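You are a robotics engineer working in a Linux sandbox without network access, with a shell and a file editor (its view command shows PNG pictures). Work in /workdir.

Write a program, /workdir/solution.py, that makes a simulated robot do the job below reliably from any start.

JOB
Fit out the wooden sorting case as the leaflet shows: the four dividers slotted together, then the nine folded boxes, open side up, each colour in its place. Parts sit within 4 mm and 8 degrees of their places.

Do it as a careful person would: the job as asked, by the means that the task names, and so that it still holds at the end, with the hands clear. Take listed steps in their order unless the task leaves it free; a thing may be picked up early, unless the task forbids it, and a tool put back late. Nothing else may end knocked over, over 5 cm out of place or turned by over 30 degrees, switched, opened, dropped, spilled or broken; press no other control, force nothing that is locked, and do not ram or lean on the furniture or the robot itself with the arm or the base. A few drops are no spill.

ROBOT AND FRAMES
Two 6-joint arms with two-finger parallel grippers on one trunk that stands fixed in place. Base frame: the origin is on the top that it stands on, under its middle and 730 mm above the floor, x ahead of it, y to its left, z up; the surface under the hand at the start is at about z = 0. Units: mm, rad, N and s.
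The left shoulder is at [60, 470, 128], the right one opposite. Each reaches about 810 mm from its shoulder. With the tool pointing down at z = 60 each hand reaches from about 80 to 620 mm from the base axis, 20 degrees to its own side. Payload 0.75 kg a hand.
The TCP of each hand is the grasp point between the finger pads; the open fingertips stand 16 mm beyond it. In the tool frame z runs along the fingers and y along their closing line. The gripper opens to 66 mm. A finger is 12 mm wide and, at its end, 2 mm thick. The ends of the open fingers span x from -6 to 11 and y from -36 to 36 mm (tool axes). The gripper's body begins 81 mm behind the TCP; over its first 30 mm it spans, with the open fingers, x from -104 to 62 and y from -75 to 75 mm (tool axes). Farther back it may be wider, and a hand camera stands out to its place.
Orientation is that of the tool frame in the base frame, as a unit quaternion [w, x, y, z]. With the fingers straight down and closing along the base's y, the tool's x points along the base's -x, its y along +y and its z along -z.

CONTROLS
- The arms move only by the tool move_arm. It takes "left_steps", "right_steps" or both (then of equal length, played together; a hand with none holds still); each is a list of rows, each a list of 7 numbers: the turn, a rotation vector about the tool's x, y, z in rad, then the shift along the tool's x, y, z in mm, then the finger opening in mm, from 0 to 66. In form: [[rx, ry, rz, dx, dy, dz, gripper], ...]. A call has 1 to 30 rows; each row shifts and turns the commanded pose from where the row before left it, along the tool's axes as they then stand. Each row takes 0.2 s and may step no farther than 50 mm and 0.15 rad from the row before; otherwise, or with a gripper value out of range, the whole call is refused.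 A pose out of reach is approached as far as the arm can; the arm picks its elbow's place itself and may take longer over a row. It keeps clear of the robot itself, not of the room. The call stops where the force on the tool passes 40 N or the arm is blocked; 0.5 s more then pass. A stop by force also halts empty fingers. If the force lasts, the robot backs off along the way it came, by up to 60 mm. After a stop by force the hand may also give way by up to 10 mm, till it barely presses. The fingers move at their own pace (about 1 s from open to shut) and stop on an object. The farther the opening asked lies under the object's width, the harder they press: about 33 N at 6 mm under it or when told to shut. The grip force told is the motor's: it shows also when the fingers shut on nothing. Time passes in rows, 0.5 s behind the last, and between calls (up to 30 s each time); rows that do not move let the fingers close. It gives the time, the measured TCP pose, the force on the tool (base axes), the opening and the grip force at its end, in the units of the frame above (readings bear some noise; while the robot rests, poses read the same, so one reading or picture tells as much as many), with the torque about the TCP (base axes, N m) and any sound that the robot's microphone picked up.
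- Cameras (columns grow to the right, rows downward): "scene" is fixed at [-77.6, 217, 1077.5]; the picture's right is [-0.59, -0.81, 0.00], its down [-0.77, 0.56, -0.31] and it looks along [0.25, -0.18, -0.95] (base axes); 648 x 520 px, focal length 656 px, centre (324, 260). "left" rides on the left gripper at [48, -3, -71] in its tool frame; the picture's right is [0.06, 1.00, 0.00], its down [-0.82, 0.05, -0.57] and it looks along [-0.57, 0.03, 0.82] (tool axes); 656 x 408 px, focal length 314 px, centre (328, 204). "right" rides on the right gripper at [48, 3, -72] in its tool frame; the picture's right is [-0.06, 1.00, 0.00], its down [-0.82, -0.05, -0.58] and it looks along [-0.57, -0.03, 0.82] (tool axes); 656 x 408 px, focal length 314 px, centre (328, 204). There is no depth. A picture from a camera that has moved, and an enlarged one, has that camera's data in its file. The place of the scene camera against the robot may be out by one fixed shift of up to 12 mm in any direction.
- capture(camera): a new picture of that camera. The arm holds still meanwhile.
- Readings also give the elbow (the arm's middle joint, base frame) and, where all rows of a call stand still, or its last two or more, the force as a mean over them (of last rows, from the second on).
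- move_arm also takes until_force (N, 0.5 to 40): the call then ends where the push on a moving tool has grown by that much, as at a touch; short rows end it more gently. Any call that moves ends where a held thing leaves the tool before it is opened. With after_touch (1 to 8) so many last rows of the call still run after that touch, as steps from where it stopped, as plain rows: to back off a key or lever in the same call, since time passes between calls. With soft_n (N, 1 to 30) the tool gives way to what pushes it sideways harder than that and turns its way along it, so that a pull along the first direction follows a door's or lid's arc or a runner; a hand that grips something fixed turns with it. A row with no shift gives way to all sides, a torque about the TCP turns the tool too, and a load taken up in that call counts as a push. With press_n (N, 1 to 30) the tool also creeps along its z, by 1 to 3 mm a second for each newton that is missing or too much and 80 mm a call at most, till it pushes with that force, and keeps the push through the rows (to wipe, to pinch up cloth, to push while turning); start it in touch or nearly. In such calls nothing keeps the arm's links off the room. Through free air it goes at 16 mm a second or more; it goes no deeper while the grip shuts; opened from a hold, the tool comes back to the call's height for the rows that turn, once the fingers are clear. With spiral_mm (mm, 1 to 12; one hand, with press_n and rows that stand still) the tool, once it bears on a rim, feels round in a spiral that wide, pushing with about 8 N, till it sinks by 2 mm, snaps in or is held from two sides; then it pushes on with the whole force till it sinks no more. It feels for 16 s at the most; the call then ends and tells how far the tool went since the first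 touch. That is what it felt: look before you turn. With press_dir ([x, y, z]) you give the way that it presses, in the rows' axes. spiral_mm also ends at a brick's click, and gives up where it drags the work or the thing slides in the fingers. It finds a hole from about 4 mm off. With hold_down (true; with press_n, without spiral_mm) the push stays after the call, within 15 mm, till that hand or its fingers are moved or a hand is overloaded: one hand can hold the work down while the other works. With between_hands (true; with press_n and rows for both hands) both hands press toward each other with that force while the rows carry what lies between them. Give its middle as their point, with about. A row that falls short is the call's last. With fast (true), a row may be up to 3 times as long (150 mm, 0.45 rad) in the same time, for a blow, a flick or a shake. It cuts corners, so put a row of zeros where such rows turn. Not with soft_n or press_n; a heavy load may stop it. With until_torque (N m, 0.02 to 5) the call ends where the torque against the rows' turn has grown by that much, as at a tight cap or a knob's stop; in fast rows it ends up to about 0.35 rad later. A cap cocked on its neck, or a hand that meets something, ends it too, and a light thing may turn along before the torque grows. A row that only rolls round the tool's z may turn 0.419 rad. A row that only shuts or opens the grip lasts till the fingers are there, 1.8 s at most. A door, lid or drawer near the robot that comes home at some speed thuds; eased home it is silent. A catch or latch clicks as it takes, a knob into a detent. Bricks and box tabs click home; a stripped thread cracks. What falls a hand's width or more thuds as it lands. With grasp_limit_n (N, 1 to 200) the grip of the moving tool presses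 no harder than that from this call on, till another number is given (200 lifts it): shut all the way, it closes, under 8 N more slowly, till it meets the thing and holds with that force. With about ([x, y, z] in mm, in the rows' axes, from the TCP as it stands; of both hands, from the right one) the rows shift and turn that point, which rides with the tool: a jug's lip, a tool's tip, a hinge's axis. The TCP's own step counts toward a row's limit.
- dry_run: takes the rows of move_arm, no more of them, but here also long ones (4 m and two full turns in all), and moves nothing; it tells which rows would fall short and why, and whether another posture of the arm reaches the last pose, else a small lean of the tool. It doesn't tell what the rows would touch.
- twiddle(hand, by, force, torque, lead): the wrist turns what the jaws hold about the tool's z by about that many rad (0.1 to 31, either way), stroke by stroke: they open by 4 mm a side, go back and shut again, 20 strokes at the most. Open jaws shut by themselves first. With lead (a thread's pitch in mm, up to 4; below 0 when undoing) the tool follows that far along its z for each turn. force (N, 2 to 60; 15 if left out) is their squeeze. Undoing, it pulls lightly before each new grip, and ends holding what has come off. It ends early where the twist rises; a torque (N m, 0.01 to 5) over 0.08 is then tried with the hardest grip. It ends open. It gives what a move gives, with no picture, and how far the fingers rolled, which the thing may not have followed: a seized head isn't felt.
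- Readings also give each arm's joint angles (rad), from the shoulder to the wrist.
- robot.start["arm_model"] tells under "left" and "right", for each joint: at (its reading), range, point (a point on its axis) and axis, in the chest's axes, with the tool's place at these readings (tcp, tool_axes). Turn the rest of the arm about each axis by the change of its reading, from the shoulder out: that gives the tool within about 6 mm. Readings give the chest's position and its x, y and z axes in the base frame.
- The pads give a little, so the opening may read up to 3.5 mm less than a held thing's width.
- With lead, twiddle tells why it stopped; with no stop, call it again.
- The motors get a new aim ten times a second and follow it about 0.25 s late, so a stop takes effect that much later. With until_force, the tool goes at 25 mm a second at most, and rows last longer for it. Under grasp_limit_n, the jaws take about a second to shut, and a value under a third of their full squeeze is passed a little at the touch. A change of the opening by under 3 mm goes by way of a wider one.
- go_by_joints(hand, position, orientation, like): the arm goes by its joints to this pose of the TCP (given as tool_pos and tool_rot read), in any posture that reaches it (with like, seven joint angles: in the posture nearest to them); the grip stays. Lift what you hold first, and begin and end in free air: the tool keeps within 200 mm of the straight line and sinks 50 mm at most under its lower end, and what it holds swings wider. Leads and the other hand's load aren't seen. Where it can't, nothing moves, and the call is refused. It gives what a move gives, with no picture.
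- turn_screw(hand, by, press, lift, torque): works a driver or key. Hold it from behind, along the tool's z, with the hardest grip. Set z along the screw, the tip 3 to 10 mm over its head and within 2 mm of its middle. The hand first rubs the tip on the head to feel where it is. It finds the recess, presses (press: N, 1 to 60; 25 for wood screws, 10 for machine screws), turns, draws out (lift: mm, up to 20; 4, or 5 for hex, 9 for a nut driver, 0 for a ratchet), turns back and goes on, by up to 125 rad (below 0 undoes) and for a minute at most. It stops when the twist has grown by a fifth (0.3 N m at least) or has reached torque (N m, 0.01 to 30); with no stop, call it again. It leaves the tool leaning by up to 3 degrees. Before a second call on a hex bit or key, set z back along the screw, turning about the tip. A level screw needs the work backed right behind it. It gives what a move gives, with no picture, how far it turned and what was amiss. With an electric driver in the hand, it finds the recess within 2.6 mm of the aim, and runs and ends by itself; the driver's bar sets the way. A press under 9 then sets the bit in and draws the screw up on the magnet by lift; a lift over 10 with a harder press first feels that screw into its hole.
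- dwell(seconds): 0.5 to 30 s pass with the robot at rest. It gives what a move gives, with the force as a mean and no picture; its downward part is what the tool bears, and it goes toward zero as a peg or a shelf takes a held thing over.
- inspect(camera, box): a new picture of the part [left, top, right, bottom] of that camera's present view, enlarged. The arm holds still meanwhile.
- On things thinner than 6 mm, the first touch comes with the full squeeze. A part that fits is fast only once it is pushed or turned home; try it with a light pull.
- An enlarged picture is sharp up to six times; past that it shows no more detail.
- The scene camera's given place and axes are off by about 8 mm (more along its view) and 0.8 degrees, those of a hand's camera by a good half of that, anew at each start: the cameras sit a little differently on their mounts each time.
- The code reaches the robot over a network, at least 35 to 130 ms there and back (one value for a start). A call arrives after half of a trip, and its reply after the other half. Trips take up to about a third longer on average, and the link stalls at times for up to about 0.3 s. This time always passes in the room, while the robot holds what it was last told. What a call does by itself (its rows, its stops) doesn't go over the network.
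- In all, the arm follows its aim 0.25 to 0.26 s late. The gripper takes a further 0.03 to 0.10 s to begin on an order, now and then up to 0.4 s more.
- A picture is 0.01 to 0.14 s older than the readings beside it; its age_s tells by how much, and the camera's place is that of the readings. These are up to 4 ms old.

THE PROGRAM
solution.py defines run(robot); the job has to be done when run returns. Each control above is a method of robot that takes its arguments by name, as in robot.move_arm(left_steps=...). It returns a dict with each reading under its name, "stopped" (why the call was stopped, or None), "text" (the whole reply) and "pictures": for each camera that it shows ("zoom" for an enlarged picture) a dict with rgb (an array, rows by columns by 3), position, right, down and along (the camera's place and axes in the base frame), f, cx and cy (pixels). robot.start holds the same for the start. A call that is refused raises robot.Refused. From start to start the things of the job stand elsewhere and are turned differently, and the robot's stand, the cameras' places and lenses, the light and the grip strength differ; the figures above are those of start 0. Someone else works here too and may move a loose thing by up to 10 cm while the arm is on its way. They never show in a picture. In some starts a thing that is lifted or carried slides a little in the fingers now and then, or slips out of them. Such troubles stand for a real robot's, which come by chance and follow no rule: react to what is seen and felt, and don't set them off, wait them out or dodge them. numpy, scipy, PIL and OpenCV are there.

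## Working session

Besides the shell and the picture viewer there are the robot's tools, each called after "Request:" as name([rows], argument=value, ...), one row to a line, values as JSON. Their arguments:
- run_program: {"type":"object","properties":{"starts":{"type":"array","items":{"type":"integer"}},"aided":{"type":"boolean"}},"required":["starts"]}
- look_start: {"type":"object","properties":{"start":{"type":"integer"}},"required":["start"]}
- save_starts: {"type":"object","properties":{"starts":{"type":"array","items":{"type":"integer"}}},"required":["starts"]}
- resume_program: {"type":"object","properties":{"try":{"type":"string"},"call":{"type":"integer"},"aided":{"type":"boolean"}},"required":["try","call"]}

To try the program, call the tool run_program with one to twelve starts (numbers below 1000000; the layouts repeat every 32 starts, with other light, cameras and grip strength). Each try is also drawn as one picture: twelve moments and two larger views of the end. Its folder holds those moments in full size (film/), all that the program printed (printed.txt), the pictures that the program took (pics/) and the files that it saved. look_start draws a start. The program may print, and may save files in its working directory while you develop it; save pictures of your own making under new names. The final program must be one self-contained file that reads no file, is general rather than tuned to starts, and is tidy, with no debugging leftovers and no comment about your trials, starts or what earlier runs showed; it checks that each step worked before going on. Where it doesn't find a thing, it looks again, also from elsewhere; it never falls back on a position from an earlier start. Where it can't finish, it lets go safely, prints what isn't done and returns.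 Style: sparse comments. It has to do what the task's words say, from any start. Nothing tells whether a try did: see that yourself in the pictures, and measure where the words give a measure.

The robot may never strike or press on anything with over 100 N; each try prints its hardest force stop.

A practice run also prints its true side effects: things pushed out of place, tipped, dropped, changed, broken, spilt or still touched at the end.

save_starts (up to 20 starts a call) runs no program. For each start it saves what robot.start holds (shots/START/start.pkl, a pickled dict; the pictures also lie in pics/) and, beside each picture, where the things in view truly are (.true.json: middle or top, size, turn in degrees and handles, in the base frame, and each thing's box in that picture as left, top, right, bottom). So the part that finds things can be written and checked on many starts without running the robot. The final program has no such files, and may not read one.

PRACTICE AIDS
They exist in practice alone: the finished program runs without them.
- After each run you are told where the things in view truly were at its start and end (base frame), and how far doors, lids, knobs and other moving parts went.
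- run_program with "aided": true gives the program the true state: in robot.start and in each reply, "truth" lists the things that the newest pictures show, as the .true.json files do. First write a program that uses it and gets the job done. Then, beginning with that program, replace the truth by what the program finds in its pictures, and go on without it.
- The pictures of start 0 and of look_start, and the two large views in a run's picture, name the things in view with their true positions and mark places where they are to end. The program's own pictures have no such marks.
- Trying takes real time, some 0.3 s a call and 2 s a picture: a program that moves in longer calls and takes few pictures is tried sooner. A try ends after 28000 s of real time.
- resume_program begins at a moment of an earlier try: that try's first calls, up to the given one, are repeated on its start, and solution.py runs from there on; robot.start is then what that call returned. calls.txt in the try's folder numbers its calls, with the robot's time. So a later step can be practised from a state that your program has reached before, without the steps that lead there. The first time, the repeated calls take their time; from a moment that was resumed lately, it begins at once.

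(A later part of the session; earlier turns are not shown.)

Request:
run_program(starts=[0,5,3,2])

```text
start 0: the program ran to its end; ended at 685 s after 394 calls; force stops 0; side effects: none; picture: runs/016_start0/film.png
truly, at the start (base frame, mm): wooden sorting case middle [279.0, 82.0, 20.0], turned -90.0 degrees; dark divider middle [87.0, 161.0, 8.0], turned -96.0 degrees; dark divider middle [411.0, 220.0, 17.0], turned 92.0 degrees; white divider middle [239.0, 315.0, 17.0], turned -90.0 degrees; white divider middle [299.0, 343.0, 17.0], turned 63.0 degrees; red card cell middle [107.0, -33.0, 23.0], turned -49.0 degrees; orange card cell middle [205.0, -119.0, 23.0], turned -95.0 degrees; yellow card cell middle [245.0, -374.0, 14.0], turned -10.0 degrees; green card cell middle [220.0, -243.0, 23.0], turned -109.0 degrees; teal card cell middle [98.0, -226.0, 21.0], turned 136.0 degrees; blue card cell middle [49.0, -317.0, 14.0], turned -82.0 degrees; purple card cell middle [319.0, -154.0, 23.0], turned -80.0 degrees; pink card cell middle [113.0, -113.0, 23.0], turned -93.0 degrees; white card cell middle [367.0, -363.0, 14.0], turned 142.0 degrees; sorting case leaflet middle [538.0, 70.0, 142.0], turned -90.0 degrees; sorting case board middle [372.0, 70.0, 8.0], turned -90.0 degrees
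truly, at the end (base frame, mm): wooden sorting case middle [279.0, 82.0, 20.0], turned -90.0 degrees; dark divider middle [311.0, 82.0, 23.0], turned -90.0 degrees; dark divider middle [248.0, 82.0, 23.0], turned 90.0 degrees; white divider middle [279.0, 51.0, 23.0], turned -180.0 degrees; white divider middle [280.0, 113.0, 23.0], turned 0.0 degrees; red card cell middle [340.0, 143.0, 29.0], turned -90.0 degrees; orange card cell middle [341.0, 82.0, 29.0], turned -90.0 degrees; yellow card cell middle [341.0, 20.0, 29.0], turned -90.0 degrees; green card cell middle [279.0, 143.0, 29.0], turned -90.0 degrees; teal card cell middle [281.0, 81.0, 29.0], turned 0.0 degrees; blue card cell middle [279.0, 21.0, 29.0], turned -90.0 degrees; purple card cell middle [217.0, 144.0, 29.0], turned -90.0 degrees; pink card cell middle [220.0, 82.0, 29.0], turned -90.0 degrees; white card cell middle [218.0, 20.0, 29.0], turned -180.0 degrees
Trying again: no hand can get at the dark divider.
Trying again: no hand can get at the dark divider.
Trying again: no hand can get at the dark divider.
Trying again: no hand can get at the dark divider.
Trying again: no hand can get at the dark divider.
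Trying again: no hand can get at the dark divider.
Trying again: no hand can get at the dark divider.
Trying again: no hand can get at the dark divider.
Trying again: no hand can get at the dark divider.
Trying again: no hand can get at the dark divider.
Trying again: no hand can get at the dark divider.
Trying again: no hand can get at the dark divider.
Giving up: the dark divider could not be put in.
Not in place: dark divider, red box, yellow box.
time 684.7 cpu 70

start 5: the program ran to its end; ended at 1091 s after 600 calls; force stops 0; side effects: none; picture: runs/016_start5/film.png
truly, at the start (base frame, mm): wooden sorting case middle [270.0, -12.0, 20.0], turned -4.0 degrees; dark divider middle [192.0, 272.0, 17.0], turned -146.0 degrees; dark divider middle [352.0, 240.0, 17.0], turned 71.0 degrees; white divider middle [289.0, 215.0, 17.0], turned -90.0 degrees; white divider middle [461.0, 299.0, 17.0], turned -105.0 degrees; red card cell middle [310.0, -358.0, 23.0], turned -109.0 degrees; orange card cell middle [413.0, -272.0, 23.0], turned -59.0 degrees; yellow card cell middle [209.0, -284.0, 23.0], turned -6.0 degrees; green card cell middle [504.0, -449.0, 14.0], turned 16.0 degrees; teal card cell middle [130.0, -232.0, 19.0], turned 161.0 degrees; blue card cell middle [437.0, 31.0, 23.0], turned -139.0 degrees; purple card cell middle [397.0, -188.0, 23.0], turned -166.0 degrees; pink card cell middle [323.0, -452.0, 14.0], turned -10.0 degrees; white card cell middle [496.0, -298.0, 23.0], turned 114.0 degrees; sorting case board middle [422.0, -30.0, 8.0], turned -90.0 degrees
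truly, at the end (base frame, mm): wooden sorting case middle [270.0, -12.0, 20.0], turned -4.0 degrees; dark divider middle [268.0, -42.0, 23.0], turned 175.0 degrees; dark divider middle [273.0, 19.0, 23.0], turned -4.0 degrees; white divider middle [301.0, -14.0, 23.0], turned -94.0 degrees; white divider middle [240.0, -10.0, 23.0], turned -94.0 degrees; red card cell middle [214.0, 54.0, 29.0], turned -94.0 degrees; orange card cell middle [276.0, 50.0, 36.0], turned -94.0 degrees; yellow card cell middle [337.0, 43.0, 29.0], turned -94.0 degrees; green card cell middle [207.0, -8.0, 29.0], turned -4.0 degrees; teal card cell middle [271.0, -13.0, 29.0], turned 175.0 degrees; blue card cell middle [332.0, -15.0, 29.0], turned 176.0 degrees; purple card cell middle [204.0, -69.0, 29.0], turned 176.0 degrees; pink card cell middle [267.0, -73.0, 29.0], turned -4.0 degrees; white card cell middle [326.0, -78.0, 29.0], turned 175.0 degrees
Trying again: the white divider does not show in the left hand.
Trying again: the white divider does not show in the left hand.
Trying again: the case has moved.
Trying again: the teal box is not seen to sit in its cell.
Trying again: no hand can get at the dark divider.
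Trying again: no hand can get at the dark divider.
Trying again: the dark divider is not to be seen.
Trying again: no hand can get at the dark divider.
Trying again: no hand can get at the dark divider.
Trying again: no hand can get at the dark divider.
Trying again: the dark divider is not to be seen.
Trying again: no hand can get at the dark divider.
Trying again: no hand can get at the dark divider.
Trying again: no hand can get at the dark divider.
Trying again: no hand can get at the dark divider.
Trying again: no hand can get at the dark divider.
Giving up: the dark divider could not be put in.
Not in place: dark divider, dark divider, white divider, red box, orange box, green box, teal box, blue box, purple box, pink box, white box.
time 1090.8 cpu 91

start 3: the program ran to its end; ended at 901 s after 481 calls; force stops 0; side effects: none; picture: runs/016_start3/film.png
truly, at the start (base frame, mm): wooden sorting case middle [238.0, -27.0, 20.0], turned -5.0 degrees; dark divider middle [279.0, 312.0, 17.0], turned -110.0 degrees; dark divider middle [389.0, 206.0, 17.0], turned -86.0 degrees; white divider middle [441.0, 246.0, 17.0], turned 78.0 degrees; white divider middle [143.0, 271.0, 9.0], turned -70.0 degrees; red card cell middle [436.0, -446.0, 14.0], turned 64.0 degrees; orange card cell middle [146.0, -301.0, 21.0], turned 152.0 degrees; yellow card cell middle [148.0, -216.0, 21.0], turned 66.0 degrees; green card cell middle [399.0, -316.0, 23.0], turned 96.0 degrees; teal card cell middle [315.0, -470.0, 14.0], turned -19.0 degrees; blue card cell middle [323.0, -180.0, 23.0], turned -88.0 degrees; purple card cell middle [246.0, -187.0, 23.0], turned 173.0 degrees; pink card cell middle [400.0, -31.0, 23.0], turned 167.0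 degrees; white card cell middle [322.0, -299.0, 23.0], turned -74.0 degrees; sorting case board middle [422.0, -30.0, 8.0], turned -90.0 degrees; sorting case leaflet middle [588.0, -30.0, 142.0], turned -90.0 degrees
truly, at the end (base frame, mm): wooden sorting case middle [224.0, -25.0, 20.0], turned -8.0 degrees; dark divider middle [219.0, -55.0, 23.0], turned 171.0 degrees; dark divider middle [228.0, 5.0, 23.0], turned -8.0 degrees; white divider middle [194.0, -20.0, 23.0], turned 82.0 degrees; white divider middle [254.0, -29.0, 23.0], turned 81.0 degrees; red card cell middle [172.0, 45.0, 29.0], turned 81.0 degrees; orange card cell middle [234.0, 35.0, 29.0], turned 171.0 degrees; yellow card cell middle [296.0, 24.0, 29.0], turned -8.0 degrees; green card cell middle [164.0, -16.0, 29.0], turned 82.0 degrees; teal card cell middle [225.0, -25.0, 29.0], turned -8.0 degrees; blue card cell middle [285.0, -33.0, 29.0], turned -98.0 degrees; purple card cell middle [156.0, -78.0, 29.0], turned 172.0 degrees; pink card cell middle [216.0, -86.0, 29.0], turned 82.0 degrees; white card cell middle [276.0, -94.0, 29.0], turned -8.0 degrees
Trying again: the case has moved.
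Trying again: the white box is not seen to sit in its cell.
Trying again: the white box is not in the fingers.
Trying again: no hand can get at the white box.
Trying again: the case is not to be seen.
Trying again: no hand can get at the white divider.
Trying again: the white divider is not to be seen.
Trying again: the white divider is not to be seen.
Trying again: no hand can get at the white divider.
Trying again: no hand can get at the white divider.
Trying again: no hand can get at the white divider.
Trying again: no hand can get at the white divider.
Trying again: no hand can get at the white divider.
Trying again: no hand can get at the white divider.
Trying again: no hand can get at the white divider.
Trying again: no hand can get at the white divider.
Trying again: no hand can get at the white divider.
Giving up: the white divider could not be put in.
Not in place: white divider, orange box, yellow box, blue box.
time 901.1 cpu 84

start 2: the program ran to its end; ended at 275 s after 136 calls; force stops 0; side effects: none; picture: runs/016_start2/film.png
truly, at the start (base frame, mm): wooden sorting case middle [317.0, 106.0, 20.0], turned -87.0 degrees; dark divider middle [109.0, 330.0, 15.0], turned 32.0 degrees; dark divider middle [347.0, 393.0, 17.0], turned 99.0 degrees; white divider middle [248.0, 390.0, 17.0], turned -82.0 degrees; white divider middle [385.0, 342.0, 17.0], turned -87.0 degrees; red card cell middle [465.0, -327.0, 14.0], turned -55.0 degrees; orange card cell middle [499.0, -150.0, 23.0], turned 180.0 degrees; yellow card cell middle [302.0, -169.0, 23.0], turned -122.0 degrees; green card cell middle [390.0, -140.0, 23.0], turned 128.0 degrees; teal card cell middle [143.0, -236.0, 20.0], turned 38.0 degrees; blue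 card cell middle [318.0, -57.0, 23.0], turned -85.0 degrees; purple card cell middle [406.0, -52.0, 23.0], turned -84.0 degrees; pink card cell middle [280.0, -343.0, 14.0], turned -10.0 degrees; white card cell middle [167.0, -141.0, 23.0], turned 159.0 degrees; sorting case board middle [410.0, 98.0, 8.0], turned -87.0 degrees; sorting case leaflet middle [576.0, 106.0, 142.0], turned -87.0 degrees
truly, at the end (base frame, mm): wooden sorting case middle [317.0, 106.0, 20.0], turned -87.0 degrees; dark divider middle [109.0, 330.0, 15.0], turned 32.0 degrees; dark divider middle [347.0, 393.0, 17.0], turned 99.0 degrees; white divider middle [248.0, 390.0, 17.0], turned -82.0 degrees; white divider middle [385.0, 342.0, 17.0], turned -87.0 degrees; red card cell middle [465.0, -327.0, 14.0], turned -55.0 degrees; orange card cell middle [499.0, -150.0, 23.0], turned 180.0 degrees; yellow card cell middle [302.0, -169.0, 23.0], turned -122.0 degrees; green card cell middle [390.0, -140.0, 23.0], turned 128.0 degrees; teal card cell middle [143.0, -236.0, 20.0], turned 38.0 degrees; blue card cell middle [318.0, -57.0, 23.0], turned -85.0 degrees; purple card cell middle [406.0, -52.0, 23.0], turned -84.0 degrees; pink card cell middle [280.0, -343.0, 14.0], turned -10.0 degrees; white card cell middle [167.0, -141.0, 23.0], turned 159.0 degrees
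Giving up: the case cannot be measured.
Not in place: dark divider, dark divider, white divider, white divider, red box, orange box, yellow box, green box, teal box, blue box, purple box, pink box, white box.
time 275.3 cpu 74
```

```bash
cd /workdir; sed 's/ cpu[0-9]*//' runs/016_start0/trace.txt | cut -c1-150 | head -260
```

```text
  75.9 c42 p16 find red box . -> True (109.7 -32.5 20.8 y41.3 t1)
  75.9 c42 p16 find orange box . -> True (208.4 -117.9 21.1 y85.3 t2)
  75.9 c42 p16 find yellow box . -> True (248.7 -372.9 10.8 y80.6 t2)
  75.9 c42 p16 find green box . -> True (223.5 -241.7 19.3 y70.6 t1)
  75.9 c42 p16 find teal box . -> True (100.5 -225.7 17.5 y47.8 t12)
  75.9 c42 p16 find blue box . -> True (51.4 -316.9 9.9 y8.5 t1)
  75.9 c42 p16 find purple box . -> True (322.8 -152.6 21.7 y10.2 t2)
  75.9 c42 p16 find pink box . -> True (116.1 -112.3 20.7 y-2.9 t0)
  75.9 c42 p16 find white box . -> True (371.0 -362.0 13.8 y52.3 t2)
  75.9 c42 p16 find dark divider . -> True (413.2 221.6 15.5 y91.7 t0)
  75.9 c42 p16 find dark divider . -> True (88.7 161.3 5.9 y84.6 t0)
  75.9 c42 p16 find white divider . -> True (300.7 344.4 19.0 y63.5 t0)
  75.9 c42 p16 find white divider . -> True (241.1 316.0 17.7 y90.2 t0)
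  75.9 c42 p16 get_bearings -> True []
  75.9 c42 p16 > fit dark divider
  75.9 c42 p16 > pick dark divider .
  75.9 c42 p16 route dark divider -> plan 3.7 left g0.0 open16 (312.4 83.1 23.0 y90.2 t0) 
  75.9 c42 p16 > locate dark divider left
  93.4 c44 p17 track dark divider . -> True (414.0 220.3 14.5 y91.5 t1)
  93.4 c44 p17 route dark divider -> plan 4.5 left g0.0 open16 (312.4 83.1 23.0 y90.2 t0) 
  97.0 c46 p18 track dark divider . -> True (413.0 220.9 15.4 y91.8 t0)
  98.9 c47 p18 settle left (413.1 217.6 52.9 y91.8 t180) 1.3 -> - [ 0.2  0.1 -0.1]
 100.5 c48 p18 slide left (413.1 217.6 28.9 y91.8 t180) -> - [-0.2  0.4  0.1]
 101.9 c49 p18 shut left dark divider 4.0 -> - w3.5 (3.0 0.0 13.6 y-0.0 t180)
 104.2 c50 p18 slide left (412.8 218.5 93.0 y91.6 t180) 10 -> - [-0.3  0.6  0.9]
 104.2 c50 p18 > slot_in left (0.0 -30.7 14.0 y180.0 t0)
 110.3 c52 p18 watch_slot left (251.1 82.9 23.0 y90.2 t0) -> - [-233.5 -129.9  192.3]
 110.3 c53 p19 track case . -> True (282.4 83.1 9.2 y-89.8 t0)
 110.3 c54 p20 check_hold left . -> True (8.4 -2.8 15.6 y-0.1 t180) in case (-5.3 -36.6 67.9 y179.6 t0)
 112.5 c55 p20 settle left (254.5 74.6 65.8 y90.1 t180) 1.5 4 96 -> - [0.6 1.  0.2]
 118.1 c57 p21 watch_slot left (251.7 83.0 23.2 y90.2 t0) . -> - [-232.4  134.5  193.2]
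 118.1 c58 p22 check_hold left . -> True (4.8 0.5 11.9 y0.2 t180) in case (2.7 -26.8 44.9 y179.7 t0)
 127.2 c63 p22 settle left (251.2 78.3 54.1 y90.3 t180) 0.4 10 96 -> - [-0.  -0.  -0.7]
 127.2 c64 p23 check_hold left . -> True (4.2 0.9 11.3 y0.0 t180) in case (0.6 -30.3 32.8 y179.9 t0)
 129.1 c65 p23 settle left (250.8 78.8 53.5 y90.2 t180) 0.4 10 96 -> - [ 0.   0.4 -0.1]
 129.1 c66 p24 check_hold left . -> True (4.1 0.9 11.2 y0.0 t180) in case (-0.3 -30.6 33.0 y-179.8 t0)
 130.6 c68 p25 measure_drop left dark divider (251.7 83.0 23.2 y90.2 t0) -> [[-0.  -0.2 -0.1] [-0.   0.1  0. ]] 
 130.6 c68 p25 is_home dark divider -> True (0.0 -30.7 14.0 y180.0 t0)
 134.1 c70 p25 slide left (250.2 78.6 117.1 y90.4 t180) 10 -> - [ 0.1 -0.5 -0.1]
 134.1 c70 p25 > fit dark divider
 134.1 c70 p25 > pick dark divider .
 134.1 c70 p25 route dark divider -> plan 0.9 left g0.0 open16 (313.0 83.2 23.2 y90.2 t0) 
 134.1 c70 p25 > locate dark divider left
 139.1 c73 p26 track dark divider . -> True (87.9 160.7 7.2 y84.7 t1)
 139.1 c73 p26 route dark divider -> plan 0.9 left g0.0 open16 (313.0 83.2 23.2 y90.2 t0) 
 142.7 c75 p27 track dark divider . -> True (87.7 161.0 7.4 y84.8 t0)
 144.6 c76 p27 settle left (87.4 157.5 44.8 y84.8 t180) 1.3 -> - [-1.1 -0.5 -0.2]
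 146.2 c77 p27 slide left (87.4 157.5 20.8 y84.8 t180) -> - [-1.  -0.7  0.1]
 148.1 c78 p27 shut left dark divider 4.0 -> - w3.5 (4.2 0.0 13.6 y0.0 t180)
 150.4 c79 p27 slide left (86.5 157.5 84.8 y84.8 t180) 10 -> - [-0.5 -0.9  0.3]
 150.4 c79 p27 > slot_in left (0.0 30.7 14.0 y180.0 t0)
 155.3 c81 p27 watch_slot left (313.0 83.2 23.2 y90.2 t0) -> - [-135.8  233.8  192.8]
 155.3 c82 p28 track case . -> True (281.8 82.9 8.6 y-89.8 t0)
 155.3 c83 p29 check_hold left . -> True (4.5 6.9 14.3 y-2.3 t179) in case (-1.6 39.1 70.0 y-177.5 t1)
 157.3 c84 p29 settle left (305.5 78.8 63.9 y87.9 t179) 1.5 4 96 -> - [ 1.  -0.7  1.9]
 162.3 c86 p30 watch_slot left (312.5 82.9 22.6 y90.2 t0) . -> - [-234.6 -132.3  193.4]
 162.3 c87 p31 check_hold left . -> True (4.1 0.8 12.0 y-0.1 t180) in case (0.9 25.6 45.2 y177.5 t1)
 180.5 c97 p31 settle left (311.7 78.8 53.5 y90.0 t180) 0.4 10 96 -> - [ 0.1  0.3 -1.5]
 180.5 c98 p32 check_hold left . -> True (4.1 1.1 12.3 y-0.1 t180) in case (-0.4 31.2 31.1 y179.7 t0)
 198.4 c108 p32 settle left (311.4 78.7 53.9 y90.1 t180) 0.4 10 96 -> - [-0.8 -1.5 -0.3]
 198.4 c109 p33 check_hold left . -> True (4.4 1.7 12.7 y-0.1 t180) in case (1.2 30.4 32.3 y-179.7 t0)
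 200.4 c110 p33 settle left (310.8 78.5 54.3 y90.0 t180) 0.4 10 96 -> - [-0.3  0.1 -0.1]
 200.4 c111 p34 check_hold left . -> True (4.3 1.7 12.8 y-0.1 t180) in case (-0.1 30.4 32.9 y179.7 t0)
 218.3 c121 p34 settle left (310.8 78.5 54.3 y90.1 t180) 0.4 10 96 -> - [-0.9 -0.9  2.1]
 218.3 c122 p35 check_hold left . -> True (4.3 1.6 12.7 y0.0 t180) in case (0.8 29.7 35.2 y180.0 t0)
 222.1 c124 p35 settle left (310.9 78.5 54.3 y90.2 t179) 0.4 10 96 -> - [ 0.3 -0.2  0.4]
 222.1 c125 p36 check_hold left . -> True (4.3 1.5 12.7 y0.0 t180) in case (0.2 30.8 33.5 y-179.9 t0)
 223.5 c127 p37 measure_drop left dark divider (312.5 82.9 22.6 y90.2 t0) -> [[-0.1 -0.1 -0.2] [-0.1 -0.2  0.1]] 
 223.5 c127 p37 is_home dark divider -> True (-0.0 30.7 14.0 y180.0 t0)
 227.1 c129 p37 slide left (309.8 79.4 116.8 y90.4 t179) 10 -> - [ 0.2 -0.2 -2. ]
 227.1 c129 p37 > fit white divider
 227.1 c129 p37 > pick white divider .
 227.1 c129 p37 route white divider -> plan 1.0 left g0.0 open16 (281.7 113.5 22.7 y0.2 t0) 
 227.1 c129 p37 > locate white divider left
 230.4 c132 p38 track white divider . -> True (299.5 344.4 19.3 y63.9 t1)
 230.4 c132 p38 route white divider -> plan 1.0 left g0.0 open16 (281.7 113.5 22.7 y0.2 t0) 
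 234.9 c134 p39 track white divider . -> True (298.5 339.5 21.7 y63.6 t1)
 239.3 c136 p39 settle left (299.9 342.4 59.2 y-116.4 t179) 1.3 -> - [-0.4 -0.3 -0.5]
 240.9 c137 p39 slide left (299.9 342.4 35.2 y-116.4 t179) -> - [-1.   0.3  0.7]
 242.3 c138 p39 shut left white divider 4.0 -> - w3.1 (3.2 -0.0 14.2 y180.0 t180)
 244.7 c139 p39 slide left (299.4 342.5 99.8 y-116.6 t179) 10 -> - [-0.2 -0.6  0.9]
 244.7 c139 p39 > slot_in left (-30.7 0.0 14.0 y90.0 t0)
 251.3 c141 p39 watch_slot left (281.7 113.5 22.7 y0.2 t0) -> - [  -2.4 -268.7  192.8]
 251.3 c142 p40 track case . -> True (281.5 82.6 9.3 y-89.7 t0)
 251.3 c143 p41 check_hold left . -> True (-0.5 4.6 19.3 y-179.1 t180) in case (-34.5 3.8 63.6 y89.2 t0)
 253.4 c144 p41 settle left (281.0 108.7 69.5 y-178.9 t180) 1.5 4 96 -> - [0.8 0.7 0. ]
 255.8 c146 p42 watch_slot left (281.4 113.3 23.2 y0.3 t0) . -> - [  -2.  -181.6  282.9]
 255.8 c147 p43 check_hold left . -> True (-2.1 0.7 17.4 y180.0 t180) in case (-27.4 2.5 42.9 y91.0 t0)
 273.7 c157 p43 settle left (279.2 112.6 59.6 y-179.8 t180) 0.4 10 96 -> - [-0.2 -0.9  0.5]
 273.7 c158 p44 check_hold left . -> True (-2.1 -0.1 17.2 y-179.7 t180) in case (-28.9 -0.2 33.8 y89.4 t0)
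 275.7 c159 p44 settle left (279.2 113.4 59.4 y-179.5 t180) 0.4 10 96 -> - [ 0.1 -0.1  0.2]
 275.7 c160 p45 check_hold left . -> True (-2.1 -0.1 17.2 y-179.6 t180) in case (-30.6 0.0 33.3 y90.0 t0)
 277.2 c162 p46 measure_drop left white divider (281.4 113.3 23.2 y0.3 t0) -> [[ 0.4 -0.3 -0.1] [ 0.4 -0.  -0.1]] 
 277.2 c162 p46 is_home white divider -> True (-30.7 0.0 14.0 y90.0 t0)
 280.7 c164 p46 slide left (278.0 113.6 122.6 y-179.3 t180) 10 -> - [ 0.  -1.1 -0.2]
 280.7 c164 p46 > fit white divider
 280.7 c164 p46 > pick white divider .
 280.7 c164 p46 route white divider -> plan 1.2 left g0.0 open16 (281.7 51.9 23.3 y0.3 t0) 
 280.7 c164 p46 > locate white divider left
 284.0 c167 p47 track white divider . -> True (239.9 317.4 25.3 y90.4 t5)
 284.0 c167 p47 route white divider -> plan 1.3 left g0.0 open16 (281.7 51.9 23.3 y-179.7 t0) 
 287.6 c169 p48 track white divider . -> True (240.2 316.9 20.1 y90.3 t1)
 289.6 c170 p48 settle left (240.2 313.8 57.7 y90.3 t179) 1.3 -> - [-0.8  0.3 -0.7]
 291.7 c171 p48 slide left (240.2 313.8 33.7 y90.3 t179) -> - [ 1.  -0.9  1.1]
 293.8 c172 p48 shut left white divider 4.0 -> - w3.5 (4.3 -0.0 14.6 y-0.0 t180)
 296.1 c173 p48 slide left (240.5 313.4 99.1 y90.2 t179) 10 -> - [-0.3 -0.7  1.7]
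 296.1 c173 p48 > slot_in left (30.7 -0.0 14.0 y90.0 t0)
 305.9 c176 p48 watch_slot left (281.7 51.9 23.3 y0.3 t0) -> - [  -0.6 -271.8  191. ]
 305.9 c177 p49 track case . -> True (281.5 82.8 9.0 y-89.8 t0)
 305.9 c178 p50 check_hold left . -> True (3.1 -0.3 15.8 y0.1 t179) in case (30.5 -0.9 70.5 y90.0 t1)
 307.9 c179 p50 settle left (278.9 51.9 65.9 y0.3 t179) 1.5 4 96 -> - [ 1.1 -0.5  1. ]
 312.4 c181 p51 watch_slot left (281.6 52.1 23.1 y0.2 t0) . -> - [  -2.  -180.6  283.5]
 312.4 c182 p52 check_hold left . -> True (2.6 -0.7 16.0 y-0.1 t179) in case (30.8 0.6 41.7 y90.0 t0)
 316.2 c184 p52 settle left (279.4 51.4 58.1 y0.2 t179) 0.4 10 96 -> - [-0.2 -0.3  0. ]
 316.2 c185 p53 check_hold left . -> True (2.8 -0.8 16.0 y-0.1 t179) in case (30.8 -0.0 33.1 y90.0 t0)
 317.7 c187 p54 measure_drop left white divider (281.6 52.1 23.1 y0.2 t0) -> [[ 0.2 -0.2 -0. ] [ 0.2  0.2 -0. ]] 
 317.7 c187 p54 is_home white divider -> True (30.7 0.0 14.0 y90.0 t0)
 321.0 c189 p54 slide left (277.8 51.7 120.2 y0.3 t179) 10 -> - [-0.1 -0.4 -0.2]
 321.0 c189 p54 > fit red box
 321.0 c189 p54 > pick red box .
 321.0 c189 p54 route red box -> plan 1.6 left g0.0 open66 (342.6 144.4 28.5 y0.2 t0) 
 329.4 c193 p55 track red box . -> True (108.0 -32.9 20.7 y41.5 t2)
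 331.4 c194 p55 settle left (110.6 -35.9 65.6 y131.5 t178) 1.3 -> - [0.6 0.  1.7]
 333.1 c195 p55 slide left (110.6 -35.9 41.6 y131.5 t178) -> - [ 0.3 -0.5 -0.2]
 334.9 c196 p55 shut left red box 53.0 -> - w52.1 (4.0 0.0 20.8 y90.0 t180)
 337.3 c197 p55 slide left (110.7 -35.9 105.0 y131.6 t178) 10 -> - [-0.6 -0.1 -1.3]
 337.3 c197 p55 > drop_in left (-61.3 61.3 19.5 y90.0 t0)
 339.5 c199 p56 check_hold left . -> True (3.4 0.1 19.6 y89.9 t178) in case (-61.1 62.0 72.2 y90.6 t2)
 339.5 c199 p56 track case . -> True (281.5 83.2 8.3 y-89.6 t0)
 341.5 c200 p56 settle left (342.8 141.2 79.7 y90.3 t178) 0.9 6 -> - [-0.6 -0.3 -0.3]
 343.3 c201 p56 slide left (342.8 141.2 50.2 y90.3 t178) -> - [-0.5 -0.7 -1.1]
 346.6 c203 p56 slide left (344.6 139.9 113.2 y90.5 t178) 10 -> - [-1.2 -1.4 -0.7]
 347.6 c205 p57 track case . -> True (281.5 83.4 8.4 y-89.6 t0)
 347.6 c205 p57 track red box . -> True (342.1 144.5 28.0 y-0.0 t1)
 347.6 c205 p57 is_home red box -> True (-60.8 61.1 19.5 y90.0 t0)
 347.6 c205 p57 > fit orange box
 347.6 c205 p57 > pick orange box .
 347.6 c205 p57 route orange box -> plan 4.3 left g1.2 open66 (342.8 83.7 28.0 y90.4 t0) 
 350.2 c207 p58 track orange box . -> True (207.2 -120.2 20.9 y84.5 t9)
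 352.4 c208 p58 settle left (207.6 -119.7 66.1 y84.7 t165) 1.3 -> - [ 0.8  0.3 -2.9]
 353.9 c209 p58 slide left (207.4 -119.7 42.1 y84.7 t165) -> - [ 0.5 -1.   3.8]
 355.7 c210 p58 shut left orange box 53.0 -> - w52.1 (6.9 -0.0 24.1 y0.0 t156)
 358.1 c211 p58 slide left (208.5 -120.1 109.1 y84.8 t165) 10 -> - [-1.3 -0.2  3.4]
 358.1 c211 p58 > drop_in left (0.0 61.3 19.5 y180.0 t0)
 360.3 c213 p59 check_hold left . -> True (8.0 -0.2 23.3 y-0.6 t164) in case (-1.6 62.7 79.2 y-179.4 t8)
 360.3 c213 p59 track case . -> True (281.5 83.3 8.6 y-89.4 t0)
 364.1 c215 p59 settle left (343.3 82.8 85.0 y90.2 t164) 0.9 6 -> - [-0.4 -0.1  0.1]
 365.8 c216 p59 slide left (343.3 82.8 55.5 y90.2 t164) -> - [-0.2 -0.7  0.5]
 369.2 c218 p59 slide left (343.3 82.0 120.6 y90.1 t164) 10 -> - [-1.1 -0.4  0.4]
 370.2 c220 p60 track case . -> True (281.7 83.0 8.5 y-89.6 t0)
 370.2 c220 p60 track orange box . -> True (343.0 84.8 29.7 y90.8 t2)
 370.2 c220 p60 is_home orange box -> True (-1.4 61.3 19.5 y180.0 t0)
 370.2 c220 p60 > fit yellow box
 370.2 c220 p60 > pick yellow box .
 370.2 c220 p60 route yellow box -> plan 3.0 right g0.6 open66 (343.4 22.1 27.9 y0.4 t0) 
 372.2 c222 p61 track yellow box . -> True (248.7 -373.5 12.5 y80.4 t1)
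 374.2 c223 p61 settle right (255.8 -375.3 56.3 y170.6 t167) 1.3 -> - [-0.2 -0.7 -0.2]
 375.7 c224 p61 slide right (255.9 -375.0 32.3 y170.6 t167) -> - [ 0.3 -1.   0. ]
 377.5 c225 p61 shut right yellow box 53.0 -> - w52.5 (3.0 0.0 21.0 y90.0 t168)
 379.9 c226 p61 slide right (255.9 -376.7 96.0 y170.9 t167) 10 -> - [-0.4 -0.  -0.3]
 379.9 c226 p61 > drop_in right (61.3 61.3 19.5 y90.0 t0)
 386.4 c229 p62 check_hold right . -> True (3.6 0.8 19.6 y90.3 t167) in case (63.8 59.5 78.3 y90.3 t1)
 386.4 c229 p62 track case . -> True (282.3 83.6 9.1 y-89.7 t0)
 396.3 c234 p62 settle right (342.8 14.7 79.2 y90.6 t167) 0.9 6 -> - [-0.4  0.1 -0.1]
 398.0 c235 p62 slide right (342.8 14.7 49.7 y90.6 t167) -> - [ 0.3 -0.5 -1.2]
 402.0 c237 p62 slide right (343.3 13.3 113.3 y90.4 t168) 10 -> - [ 0.7 -0.1 -1.8]
 403.4 c239 p63 track case . -> True (281.8 83.2 9.2 y-89.7 t0)
 403.4 c239 p63 track yellow box . -> True (343.9 22.3 29.8 y0.1 t2)
 403.4 c239 p63 is_home yellow box -> True (61.2 61.8 19.5 y90.0 t0)
 403.4 c239 p63 > fit green box
 403.4 c239 p63 > pick green box .
 403.4 c239 p63 route green box -> plan 4.8 right g0.0 open66 (220.0 -80.0 22.5 y90.0 t0) 
 410.1 c241 p64 track green box . -> True (224.2 -242.4 21.4 y71.3 t1)
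 412.0 c242 p64 settle right (225.4 -239.0 66.3 y-108.7 t179) 1.3 -> - [-0.4  0.1  0.5]
 413.8 c243 p64 slide right (225.4 -239.0 42.3 y-108.7 t179) -> - [-0.2  0.   0. ]
 415.4 c244 p64 shut right green box 53.0 -> - w52.1 (3.3 -0.0 21.0 y180.0 t180)
 417.8 c245 p64 slide right (225.1 -239.5 105.6 y-108.6 t179) 10 -> - [-0.2  0.1 -0.3]
 417.8 c245 p64 > set_down right (220.0 -80.0 22.5 y90.0 t0)
 421.5 c247 p64 settle right (220.0 -76.6 63.5 y-90.0 t180) 2.0 -> - [-0.8  1.  -0.9]
 423.1 c248 p64 slide right (220.0 -76.6 43.0 y-90.0 t180) -> - [-1.   1.2  3.6]
 427.3 c250 p64 slide right (218.8 -75.4 111.5 y-90.1 t180) 10 -> - [ 0.  -0.2 -0.7]
 427.3 c250 p64 > pick green box .
 427.3 c250 p64 route green box -> plan 2.7 left g0.6 open66 (281.5 144.6 28.6 y90.3 t0) 
 434.8 c253 p65 track green box . -> True (218.5 -76.8 23.5 y90.1 t2)
 438.7 c255 p65 settle left (216.6 -76.8 68.8 y89.6 t168) 1.3 -> - [ 0.7 -0.6  0.7]
 440.5 c256 p65 slide left (217.6 -76.8 44.8 y89.6 t168) -> - [-0.2  0.2  0.7]
 442.3 c257 p65 shut left green box 53.0 -> - w52.1 (4.2 0.0 21.7 y-0.0 t168)
 444.6 c258 p65 slide left (214.7 -76.8 110.0 y89.7 t168) 10 -> - [ 0.6  0.8 -0.2]
 444.6 c258 p65 > drop_in left (-61.3 0.0 19.5 y180.0 t0)
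 446.6 c260 p66 check_hold left . -> True (2.9 -0.6 25.4 y0.0 t168) in case (-59.3 -1.0 71.9 y-179.7 t2)
 446.6 c260 p66 track case . -> True (281.3 83.1 8.5 y-89.6 t0)
 455.7 c265 p66 settle left (280.5 146.8 85.7 y89.9 t168) 0.9 6 -> - [ 0.5 -0.6 -0.4]
 457.5 c266 p66 slide left (280.5 146.8 56.2 y89.9 t168) -> - [ 0.1 -0.6  0.2]
 460.8 c268 p66 slide left (277.4 145.8 120.9 y90.0 t168) 10 -> - [-1.3 -0.5  0.3]
 461.8 c270 p67 track case . -> True (281.3 83.2 8.9 y-89.7 t0)
 461.8 c270 p67 track green box . -> True (280.7 145.8 29.7 y90.4 t2)
 461.8 c270 p67 is_home green box -> True (-62.7 -0.3 19.5 y180.0 t0)
 461.8 c270 p67 > fit teal box
 461.8 c270 p67 > pick teal box .
 461.8 c270 p67 route teal box -> plan 4.5 right g0.6 open66 (281.3 83.1 28.4 y-89.7 t0) 
 469.4 c273 p68 track teal box . -> True (101.6 -226.7 20.5 y47.9 t13)
 471.3 c274 p68 settle right (94.5 -224.5 65.1 y46.1 t171) 1.3 -> - [-0.5 -0.7 -0.4]
 472.9 c275 p68 slide right (97.1 -226.9 41.3 y46.1 t171) -> - [-0.7 -0.3 -0.4]
 474.6 c276 p68 shut right teal box 53.0 -> - w52.1 (4.9 0.0 20.6 y0.0 t168)
 477.0 c277 p68 slide right (89.7 -220.9 103.7 y46.2 t171) 10 -> - [-0.9 -1.   0.5]
 477.0 c277 p68 > drop_in right (0.0 0.0 19.5 y0.0 t0)
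 485.0 c280 p69 check_hold right . -> True (4.8 -0.2 19.9 y0.3 t168) in case (1.3 -1.2 75.0 y0.2 t0)
 485.0 c280 p69 track case . -> False (281.3 83.2 8.9 y-89.7 t0)
 485.0 c280 p69 > locate case left
 488.3 c282 p70 track case . -> True (282.6 83.2 9.1 y-89.7 t0)
 490.2 c283 p70 settle right (282.6 83.6 81.1 y-89.6 t168) 0.9 6 -> - [-0.8 -0.3  0.9]
 491.9 c284 p70 slide right (282.6 83.6 51.6 y-89.6 t168) -> - [-0.2 -0.2  1.1]
 495.7 c286 p70 slide right (282.8 83.4 117.5 y-89.6 t168) 10 -> - [-0.9 -0.5  1.2]
 496.7 c288 p71 track case . -> True (281.9 82.9 9.1 y-89.7 t0)
 496.7 c288 p71 track teal box . -> True (282.3 81.6 29.9 y-90.2 t2)
 496.7 c288 p71 is_home teal box -> True (1.3 0.2 19.5 y-0.0 t0)
 496.7 c288 p71 > fit blue box
 496.7 c288 p71 > pick blue box .
 496.7 c288 p71 route blue box -> plan 3.0 right g0.0 open66 (282.4 21.6 28.8 y0.3 t0) 
 500.4 c290 p72 track blue box . -> True (52.8 -317.1 13.4 y8.6 t1)
 502.3 c291 p72 settle right (52.8 -313.4 58.4 y-81.3 t179) 1.3 -> - [ 0.6 -0.5  0.4]
 504.0 c292 p72 slide right (52.5 -313.4 34.4 y-81.3 t179) -> - [ 0.7 -0.2  0.7]
 505.8 c293 p72 shut right blue box 53.0 -> - w52.1 (3.1 0.0 21.7 y-90.0 t180)
 508.2 c294 p72 slide right (52.8 -313.7 99.0 y-81.2 t179) 10 -> - [ 0.4 -0.5 -0. ]
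 508.2 c294 p72 > drop_in right (61.3 0.0 19.5 y90.0 t0)
 511.4 c296 p73 check_hold right . -> True (2.2 -0.4 20.3 y-89.9 t178) in case (63.2 -0.8 74.6 y90.2 t2)
 511.4 c296 p73 track case . -> True (281.9 83.1 9.2 y-89.9 t0)
 515.3 c298 p73 settle right (282.2 23.8 81.1 y-89.8 t178) 0.9 6 -> - [-0.6  0.  -0.4]
 517.1 c299 p73 slide right (282.2 23.8 51.6 y-89.8 t178) -> - [-0.3  0.   0.7]
 520.7 c301 p73 slide right (283.8 24.6 116.5 y-89.6 t178) 10 -> - [-1.4  0.2 -1.9]
 522.2 c303 p74 track case . -> True (282.0 82.9 8.9 y-89.8 t0)
 522.2 c303 p74 track blue box . -> True (281.9 21.6 29.0 y0.2 t1)
 522.2 c303 p74 is_home blue box -> True (61.3 -0.3 19.5 y90.0 t0)
 522.2 c303 p74 > fit purple box
 522.2 c303 p74 > pick purple box .
 522.2 c303 p74 route purple box -> plan 4.8 right g0.0 open66 (220.0 -80.0 22.5 y0.0 t0) 
 526.5 c305 p75 track purple box . -> True (322.7 -152.7 22.2 y10.0 t1)
 528.4 c306 p75 settle right (326.5 -152.0 67.1 y-170.0 t179) 1.3 -> - [ 0.7 -0.2  0.3]
 530.2 c307 p75 slide right (326.5 -152.0 43.1 y-170.0 t179) -> - [ 1.3  0.2 -0.3]
 531.9 c308 p75 shut right purple box 53.0 -> - w52.5 (4.7 0.0 20.7 y-180.0 t180)
 534.3 c309 p75 slide right (327.2 -152.3 106.4 y-169.9 t178) 10 -> - [ 0.  -0.2 -1.5]
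 534.3 c309 p75 > set_down right (220.0 -80.0 22.5 y0.0 t0)
 537.9 c311 p75 settle right (224.7 -80.0 63.2 y-180.0 t180) 2.0 -> - [-0.2  1.1 -0.2]
 539.5 c312 p75 slide right (224.7 -80.0 42.7 y-180.0 t180) -> - [0.9 0.5 0.6]
 543.2 c314 p75 slide right (225.5 -79.2 108.2 y-179.9 t180) 10 -> - [ 0.2 -0.4 -1.6]
 543.2 c314 p75 > pick purple box .
 543.2 c314 p75 route purple box -> plan 2.7 left g0.6 open66 (220.5 144.1 28.3 y0.2 t0) 
 552.4 c317 p76 track purple box . -> True (221.0 -78.8 22.3 y0.1 t2)
 554.3 c318 p76 settle left (220.2 -79.1 67.6 y89.9 t169) 1.3 -> - [1.1 0.1 1.8]
 556.1 c319 p76 slide left (220.6 -79.1 43.6 y89.9 t169) -> - [-0.5  0.6 -1.9]
 558.4 c320 p76 shut left purple box 53.0 -> - w52.1 (3.3 0.0 19.2 y90.0 t168)
 560.8 c321 p76 slide left (218.4 -79.2 104.8 y90.0 t170) 10 -> - [-0.3 -0.2 -2.6]
 560.8 c321 p76 > drop_in left (-61.3 -61.3 19.5 y90.0 t0)
 563.0 c323 p77 check_hold left . -> True (3.0 -0.3 20.3 y89.7 t169) in case (-57.8 -62.5 72.2 y90.0 t1)
 563.0 c323 p77 track case . -> True (280.6 83.3 8.6 y-89.6 t0)
 566.7 c325 p77 settle left (218.8 145.2 80.7 y90.1 t169) 0.9 6 -> - [-0.2 -0.7 -0. ]
 568.5 c326 p77 slide left (218.8 145.2 51.2 y90.1 t169) -> - [-0.4  0.  -0.1]
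 572.0 c328 p77 slide left (216.8 145.6 114.8 y89.9 t169) 10 -> - [ 0.4 -0.1  1.6]
 572.9 c330 p78 track case . -> True (280.9 83.2 8.8 y-89.6 t0)
 572.9 c330 p78 track purple box . -> True (218.5 144.2 28.4 y0.3 t2)
```

```bash
cd /workdir && cat data.py ex/showpics.py; cat runs/016_start2/trace.txt | cut -c1-150 | grep -v find | head
```

```text
from lib import *
import pickle,glob,json
from PIL import Image
from plot import show,plot
np.set_printoptions(precision=2,suppress=True,linewidth=200)
class Stub:
    Refused=Exception
    def __init__(s,start):s.start=start
def load(d):
    """start reply, and per picture: (call, side, picture, last readings, truth)"""
    log=pickle.load(open(d+'/log.pkl','rb'));last=log[0][2];out=[]
    fs=sorted(glob.glob(d+'/pics/*.png'),key=lambda f:int(f.split('/')[-1].split('_')[0]));fs=[f for f in fs if '/000_' not in f]
    for i,(n,kw,r) in enumerate(log):
        if isinstance(r,str):continue
        if 'left_width' in r:last=r
        if n in('capture','inspect'):
            k=kw['camera'] if n=='capture' else 'zoom'
            p=dict(r['pictures'][k]);p['file']=fs[len(out)]
            out.append(dict(call=i,side=kw['camera'],pic=p,last=last,truth=r.get('truth')))
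    return log[0][2],out
def rgb(p):
    p['rgb']=np.array(Image.open(p['file']).convert('RGB'));return p['rgb']
def views(d,sel=None):
    st,P=load(d);w=World(Stub(st));V=[]
    for i,p in enumerate(P):
        if sel is not None and not sel(i,p):continue
        for a in w.arms:a.read(p['last'])
        arm=w.arms[p['side']=='right'];rgb(p['pic']);o=w.other(arm)
        v=View(arm,p['pic'],o.limbs()+o.fingers());v.truth=p['truth'];v.index=i;v.call=p['call'];v.raw=p['pic'].pop('rgb');V.append(v)
    return w,V
def draw(v,things,im=None,blockers=(),scale=1,col=(0,255,0)):
    im=cv2.resize(v.raw,None,fx=scale,fy=scale,interpolation=cv2.INTER_CUBIC) if im is None else im
    for t in things:
        P=t.pose@t.shape.samples(2.)[0];P=P[v.sees(P,[t,*blockers])]
        for u in v.project(P)[0]*scale:im[int(u[1]),int(u[0])]=col
    return im
def truth_case(v):
    for t in v.truth:
        if t['name']=='wooden sorting case':return level(*t['centre'][:2],9,t['yaw']*DEG+np.pi/2*CASE_K)
CASE_K=0
def vs_truth(t,truth):
    c=[x for x in truth if x['name'].split()[0]==t.name.split()[0] and ('divider' in x['name'])==(t.kind=='divider')]
    if not c or not t.pose:return '%s: --'%t.name
    x=min(c,key=lambda x:norm(t.pose.p-x['centre']));tilt=np.arccos(t.pose.R[2,2])/DEG
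    return '%s %s yaw%.0f tilt%.0f/%d'%(t.name[:8],(t.pose.p-x['centre']).round().astype(int),wrap(t.pose.yaw/DEG-x['yaw'],90),tilt,x['tilt'])
def restore(d,key,job=None):
    """a Job with the world as it was just before picture `key` (or at 'end' / 't<call>')"""
    S=pickle.load(open(d+'/states.pkl','rb'))[key];log=pickle.load(open(d+'/log.pkl','rb'))
    j=Job(Stub(log[0][2]));w=j.world;T=[w.case,w.mat,w.leaflet]+w.parts;P=lambda p:p and Pose(*p)
    for t,p in zip(T,S['poses']):t.pose=P(p)
    for k,v in S['seats'].items():w.seat(T[k],P(v))
    w.bumps=[block(((-10,-10,0),(10,10,6)),Pose(p)) for p in S['bumps']]
    for a,s in zip(w.arms,S['arms']):
        a.base,a.mount,a.hold=P(s['base']),P(s['mount']),P(s['hold']);a.held=s['held'] and T[s['held']]
        for k in('offsets','doubt','gains','q','width','busy','span'):setattr(a,k,s[k])
    return j
def at_pic(d,i,P=None):
    j=restore(d,i);w=j.world;p=(P or load(d)[1])[i];rgb(p['pic']);arm=w.arms[p['side']=='right'];o=w.other(arm)
    v=View(arm,p['pic'],o.limbs()+o.fingers());v.raw=p['pic']['rgb'];return j,v
import sys; sys.path.insert(0,'.')
from data import *
d=sys.argv[1];P=load(d)[1];ims=[]
args=sys.argv[2:];cols=2;over=True;size=(656,408)
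for a in list(args):
    if a.startswith('c'):cols=int(a[1:]);args.remove(a)
    if a=='raw':over=False;args.remove(a)
    if a=='small':size=(440,274);args.remove(a)
for i in map(int,args):
    j,v=at_pic(d,i,P);w=j.world
    im=v.raw.copy()
    if over:
        S=pickle.load(open(d+'/states.pkl','rb'));w2=restore(d,i+1 if i+1 in S else 'end').world
        T=[t for t in [w.case]+w.parts if t.pose]
        for t in T: im=draw(v,[t],im,[o for o in T if o is not t])
    s=min(size[0]/im.shape[1],size[1]/im.shape[0]);im=cv2.resize(im,None,fx=s,fy=s,interpolation=cv2.INTER_AREA)
    c=np.zeros((size[1],size[0],3),np.uint8);c[:im.shape[0],:im.shape[1]]=im;cv2.putText(c,str(i),(5,20),0,.7,(255,0,0),2);ims.append(c)
while len(ims)%cols:ims.append(ims[0]*0)
Image.fromarray(np.vstack([np.hstack(ims[k:k+cols]) for k in range(0,len(ims),cols)])).save('o.png')
  76.6 c46 p18 cpu23 get_bearings -> False ['red box', 'yellow box', 'green box', 'blue box', 'pink box']
 165.4 c90 p37 cpu47 get_bearings -> False ['red box', 'yellow box', 'green box', 'blue box']
 256.0 c134 p56 cpu74 get_bearings -> False ['red box', 'yellow box', 'green box', 'blue box']
```

```bash
cd /workdir && sed 's/ cpu[0-9]*//' runs/016_start0/trace.txt | cut -c1-150 | sed -n '/> inspect/,$p' | head -40; python ex/showpics.py runs/016_start2 raw small c3 0 1 2 3 4 5 6 7 8 9 10 11 12 13 14
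```

```text
 632.1 c365 p85 > inspect
 632.1 c365 p85 > locate case
 633.6 c367 p86 track case . -> True (282.2 82.9 8.9 y-89.8 t0)
 633.6 c367 p86 track red box . -> True (344.7 149.0 36.2 y0.1 t2)
 633.6 c367 p86 is_home red box -> False (-65.9 62.6 27.5 y90.0 t2)
 633.6 c367 p86 track orange box . -> True (344.5 88.0 32.9 y90.3 t1)
 633.6 c367 p86 is_home orange box -> True (-2.0 62.2 19.5 y180.0 t0)
 633.6 c367 p86 track yellow box . -> True (345.0 28.2 33.4 y1.0 t1)
 633.6 c367 p86 is_home yellow box -> False (54.8 62.6 24.5 y90.8 t1)
 633.6 c367 p86 track green box . -> True (282.5 145.3 30.7 y89.9 t2)
 633.6 c367 p86 is_home green box -> True (-62.4 0.4 19.5 y180.0 t0)
 633.6 c367 p86 track teal box . -> True (283.9 83.9 30.5 y-89.5 t1)
 633.6 c367 p86 is_home teal box -> True (-1.0 1.6 19.5 y-0.0 t0)
 633.6 c367 p86 track blue box . -> True (282.6 23.4 29.0 y0.4 t0)
 633.6 c367 p86 is_home blue box -> True (59.5 0.1 19.5 y90.0 t0)
 633.6 c367 p86 track purple box . -> True (221.1 145.6 29.7 y-0.2 t1)
 633.6 c367 p86 is_home purple box -> True (-62.8 -61.0 19.5 y90.0 t0)
 633.6 c367 p86 track pink box . -> True (224.1 84.1 29.9 y0.1 t1)
 633.6 c367 p86 is_home pink box -> True (-1.4 -59.3 19.5 y90.0 t0)
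 633.6 c367 p86 track white box . -> True (221.3 22.0 29.5 y89.9 t1)
 633.6 c367 p86 is_home white box -> True (60.7 -61.2 19.5 y180.0 t0)
 633.6 c367 p86 > fit dark divider
 633.6 c367 p86 > locate dark divider
 639.8 c370 p87 track dark divider . -> True (313.1 98.7 44.5 y90.5 t1)
 639.8 c370 p87 is_home dark divider -> False (-15.7 30.8 35.7 y-179.7 t0)
 639.8 c370 p87 > pick dark divider .
 639.8 c370 p87 ! route no hand can get at the dark divider
 639.8 c370 p87 ! pick no hand can get at the dark divider
 639.8 c370 p87 > recover dark divider
 639.8 c370 p87 > locate dark divider
 643.4 c372 p88 track dark divider . -> True (312.7 106.6 50.6 y90.4 t5)
 643.4 c372 p88 is_home dark divider -> False (-23.6 30.4 41.8 y-179.8 t4)
 643.4 c372 p88 > pick dark divider .
 643.4 c372 p88 ! route no hand can get at the dark divider
 643.4 c372 p88 ! pick no hand can get at the dark divider
 643.4 c372 p88 > recover dark divider
 643.4 c372 p88 > locate dark divider
 647.0 c374 p89 track dark divider . -> True (312.8 110.8 53.1 y90.4 t6)
 647.0 c374 p89 is_home dark divider -> False (-27.8 30.6 44.3 y-179.8 t6)
 647.0 c374 p89 > pick dark divider .
```

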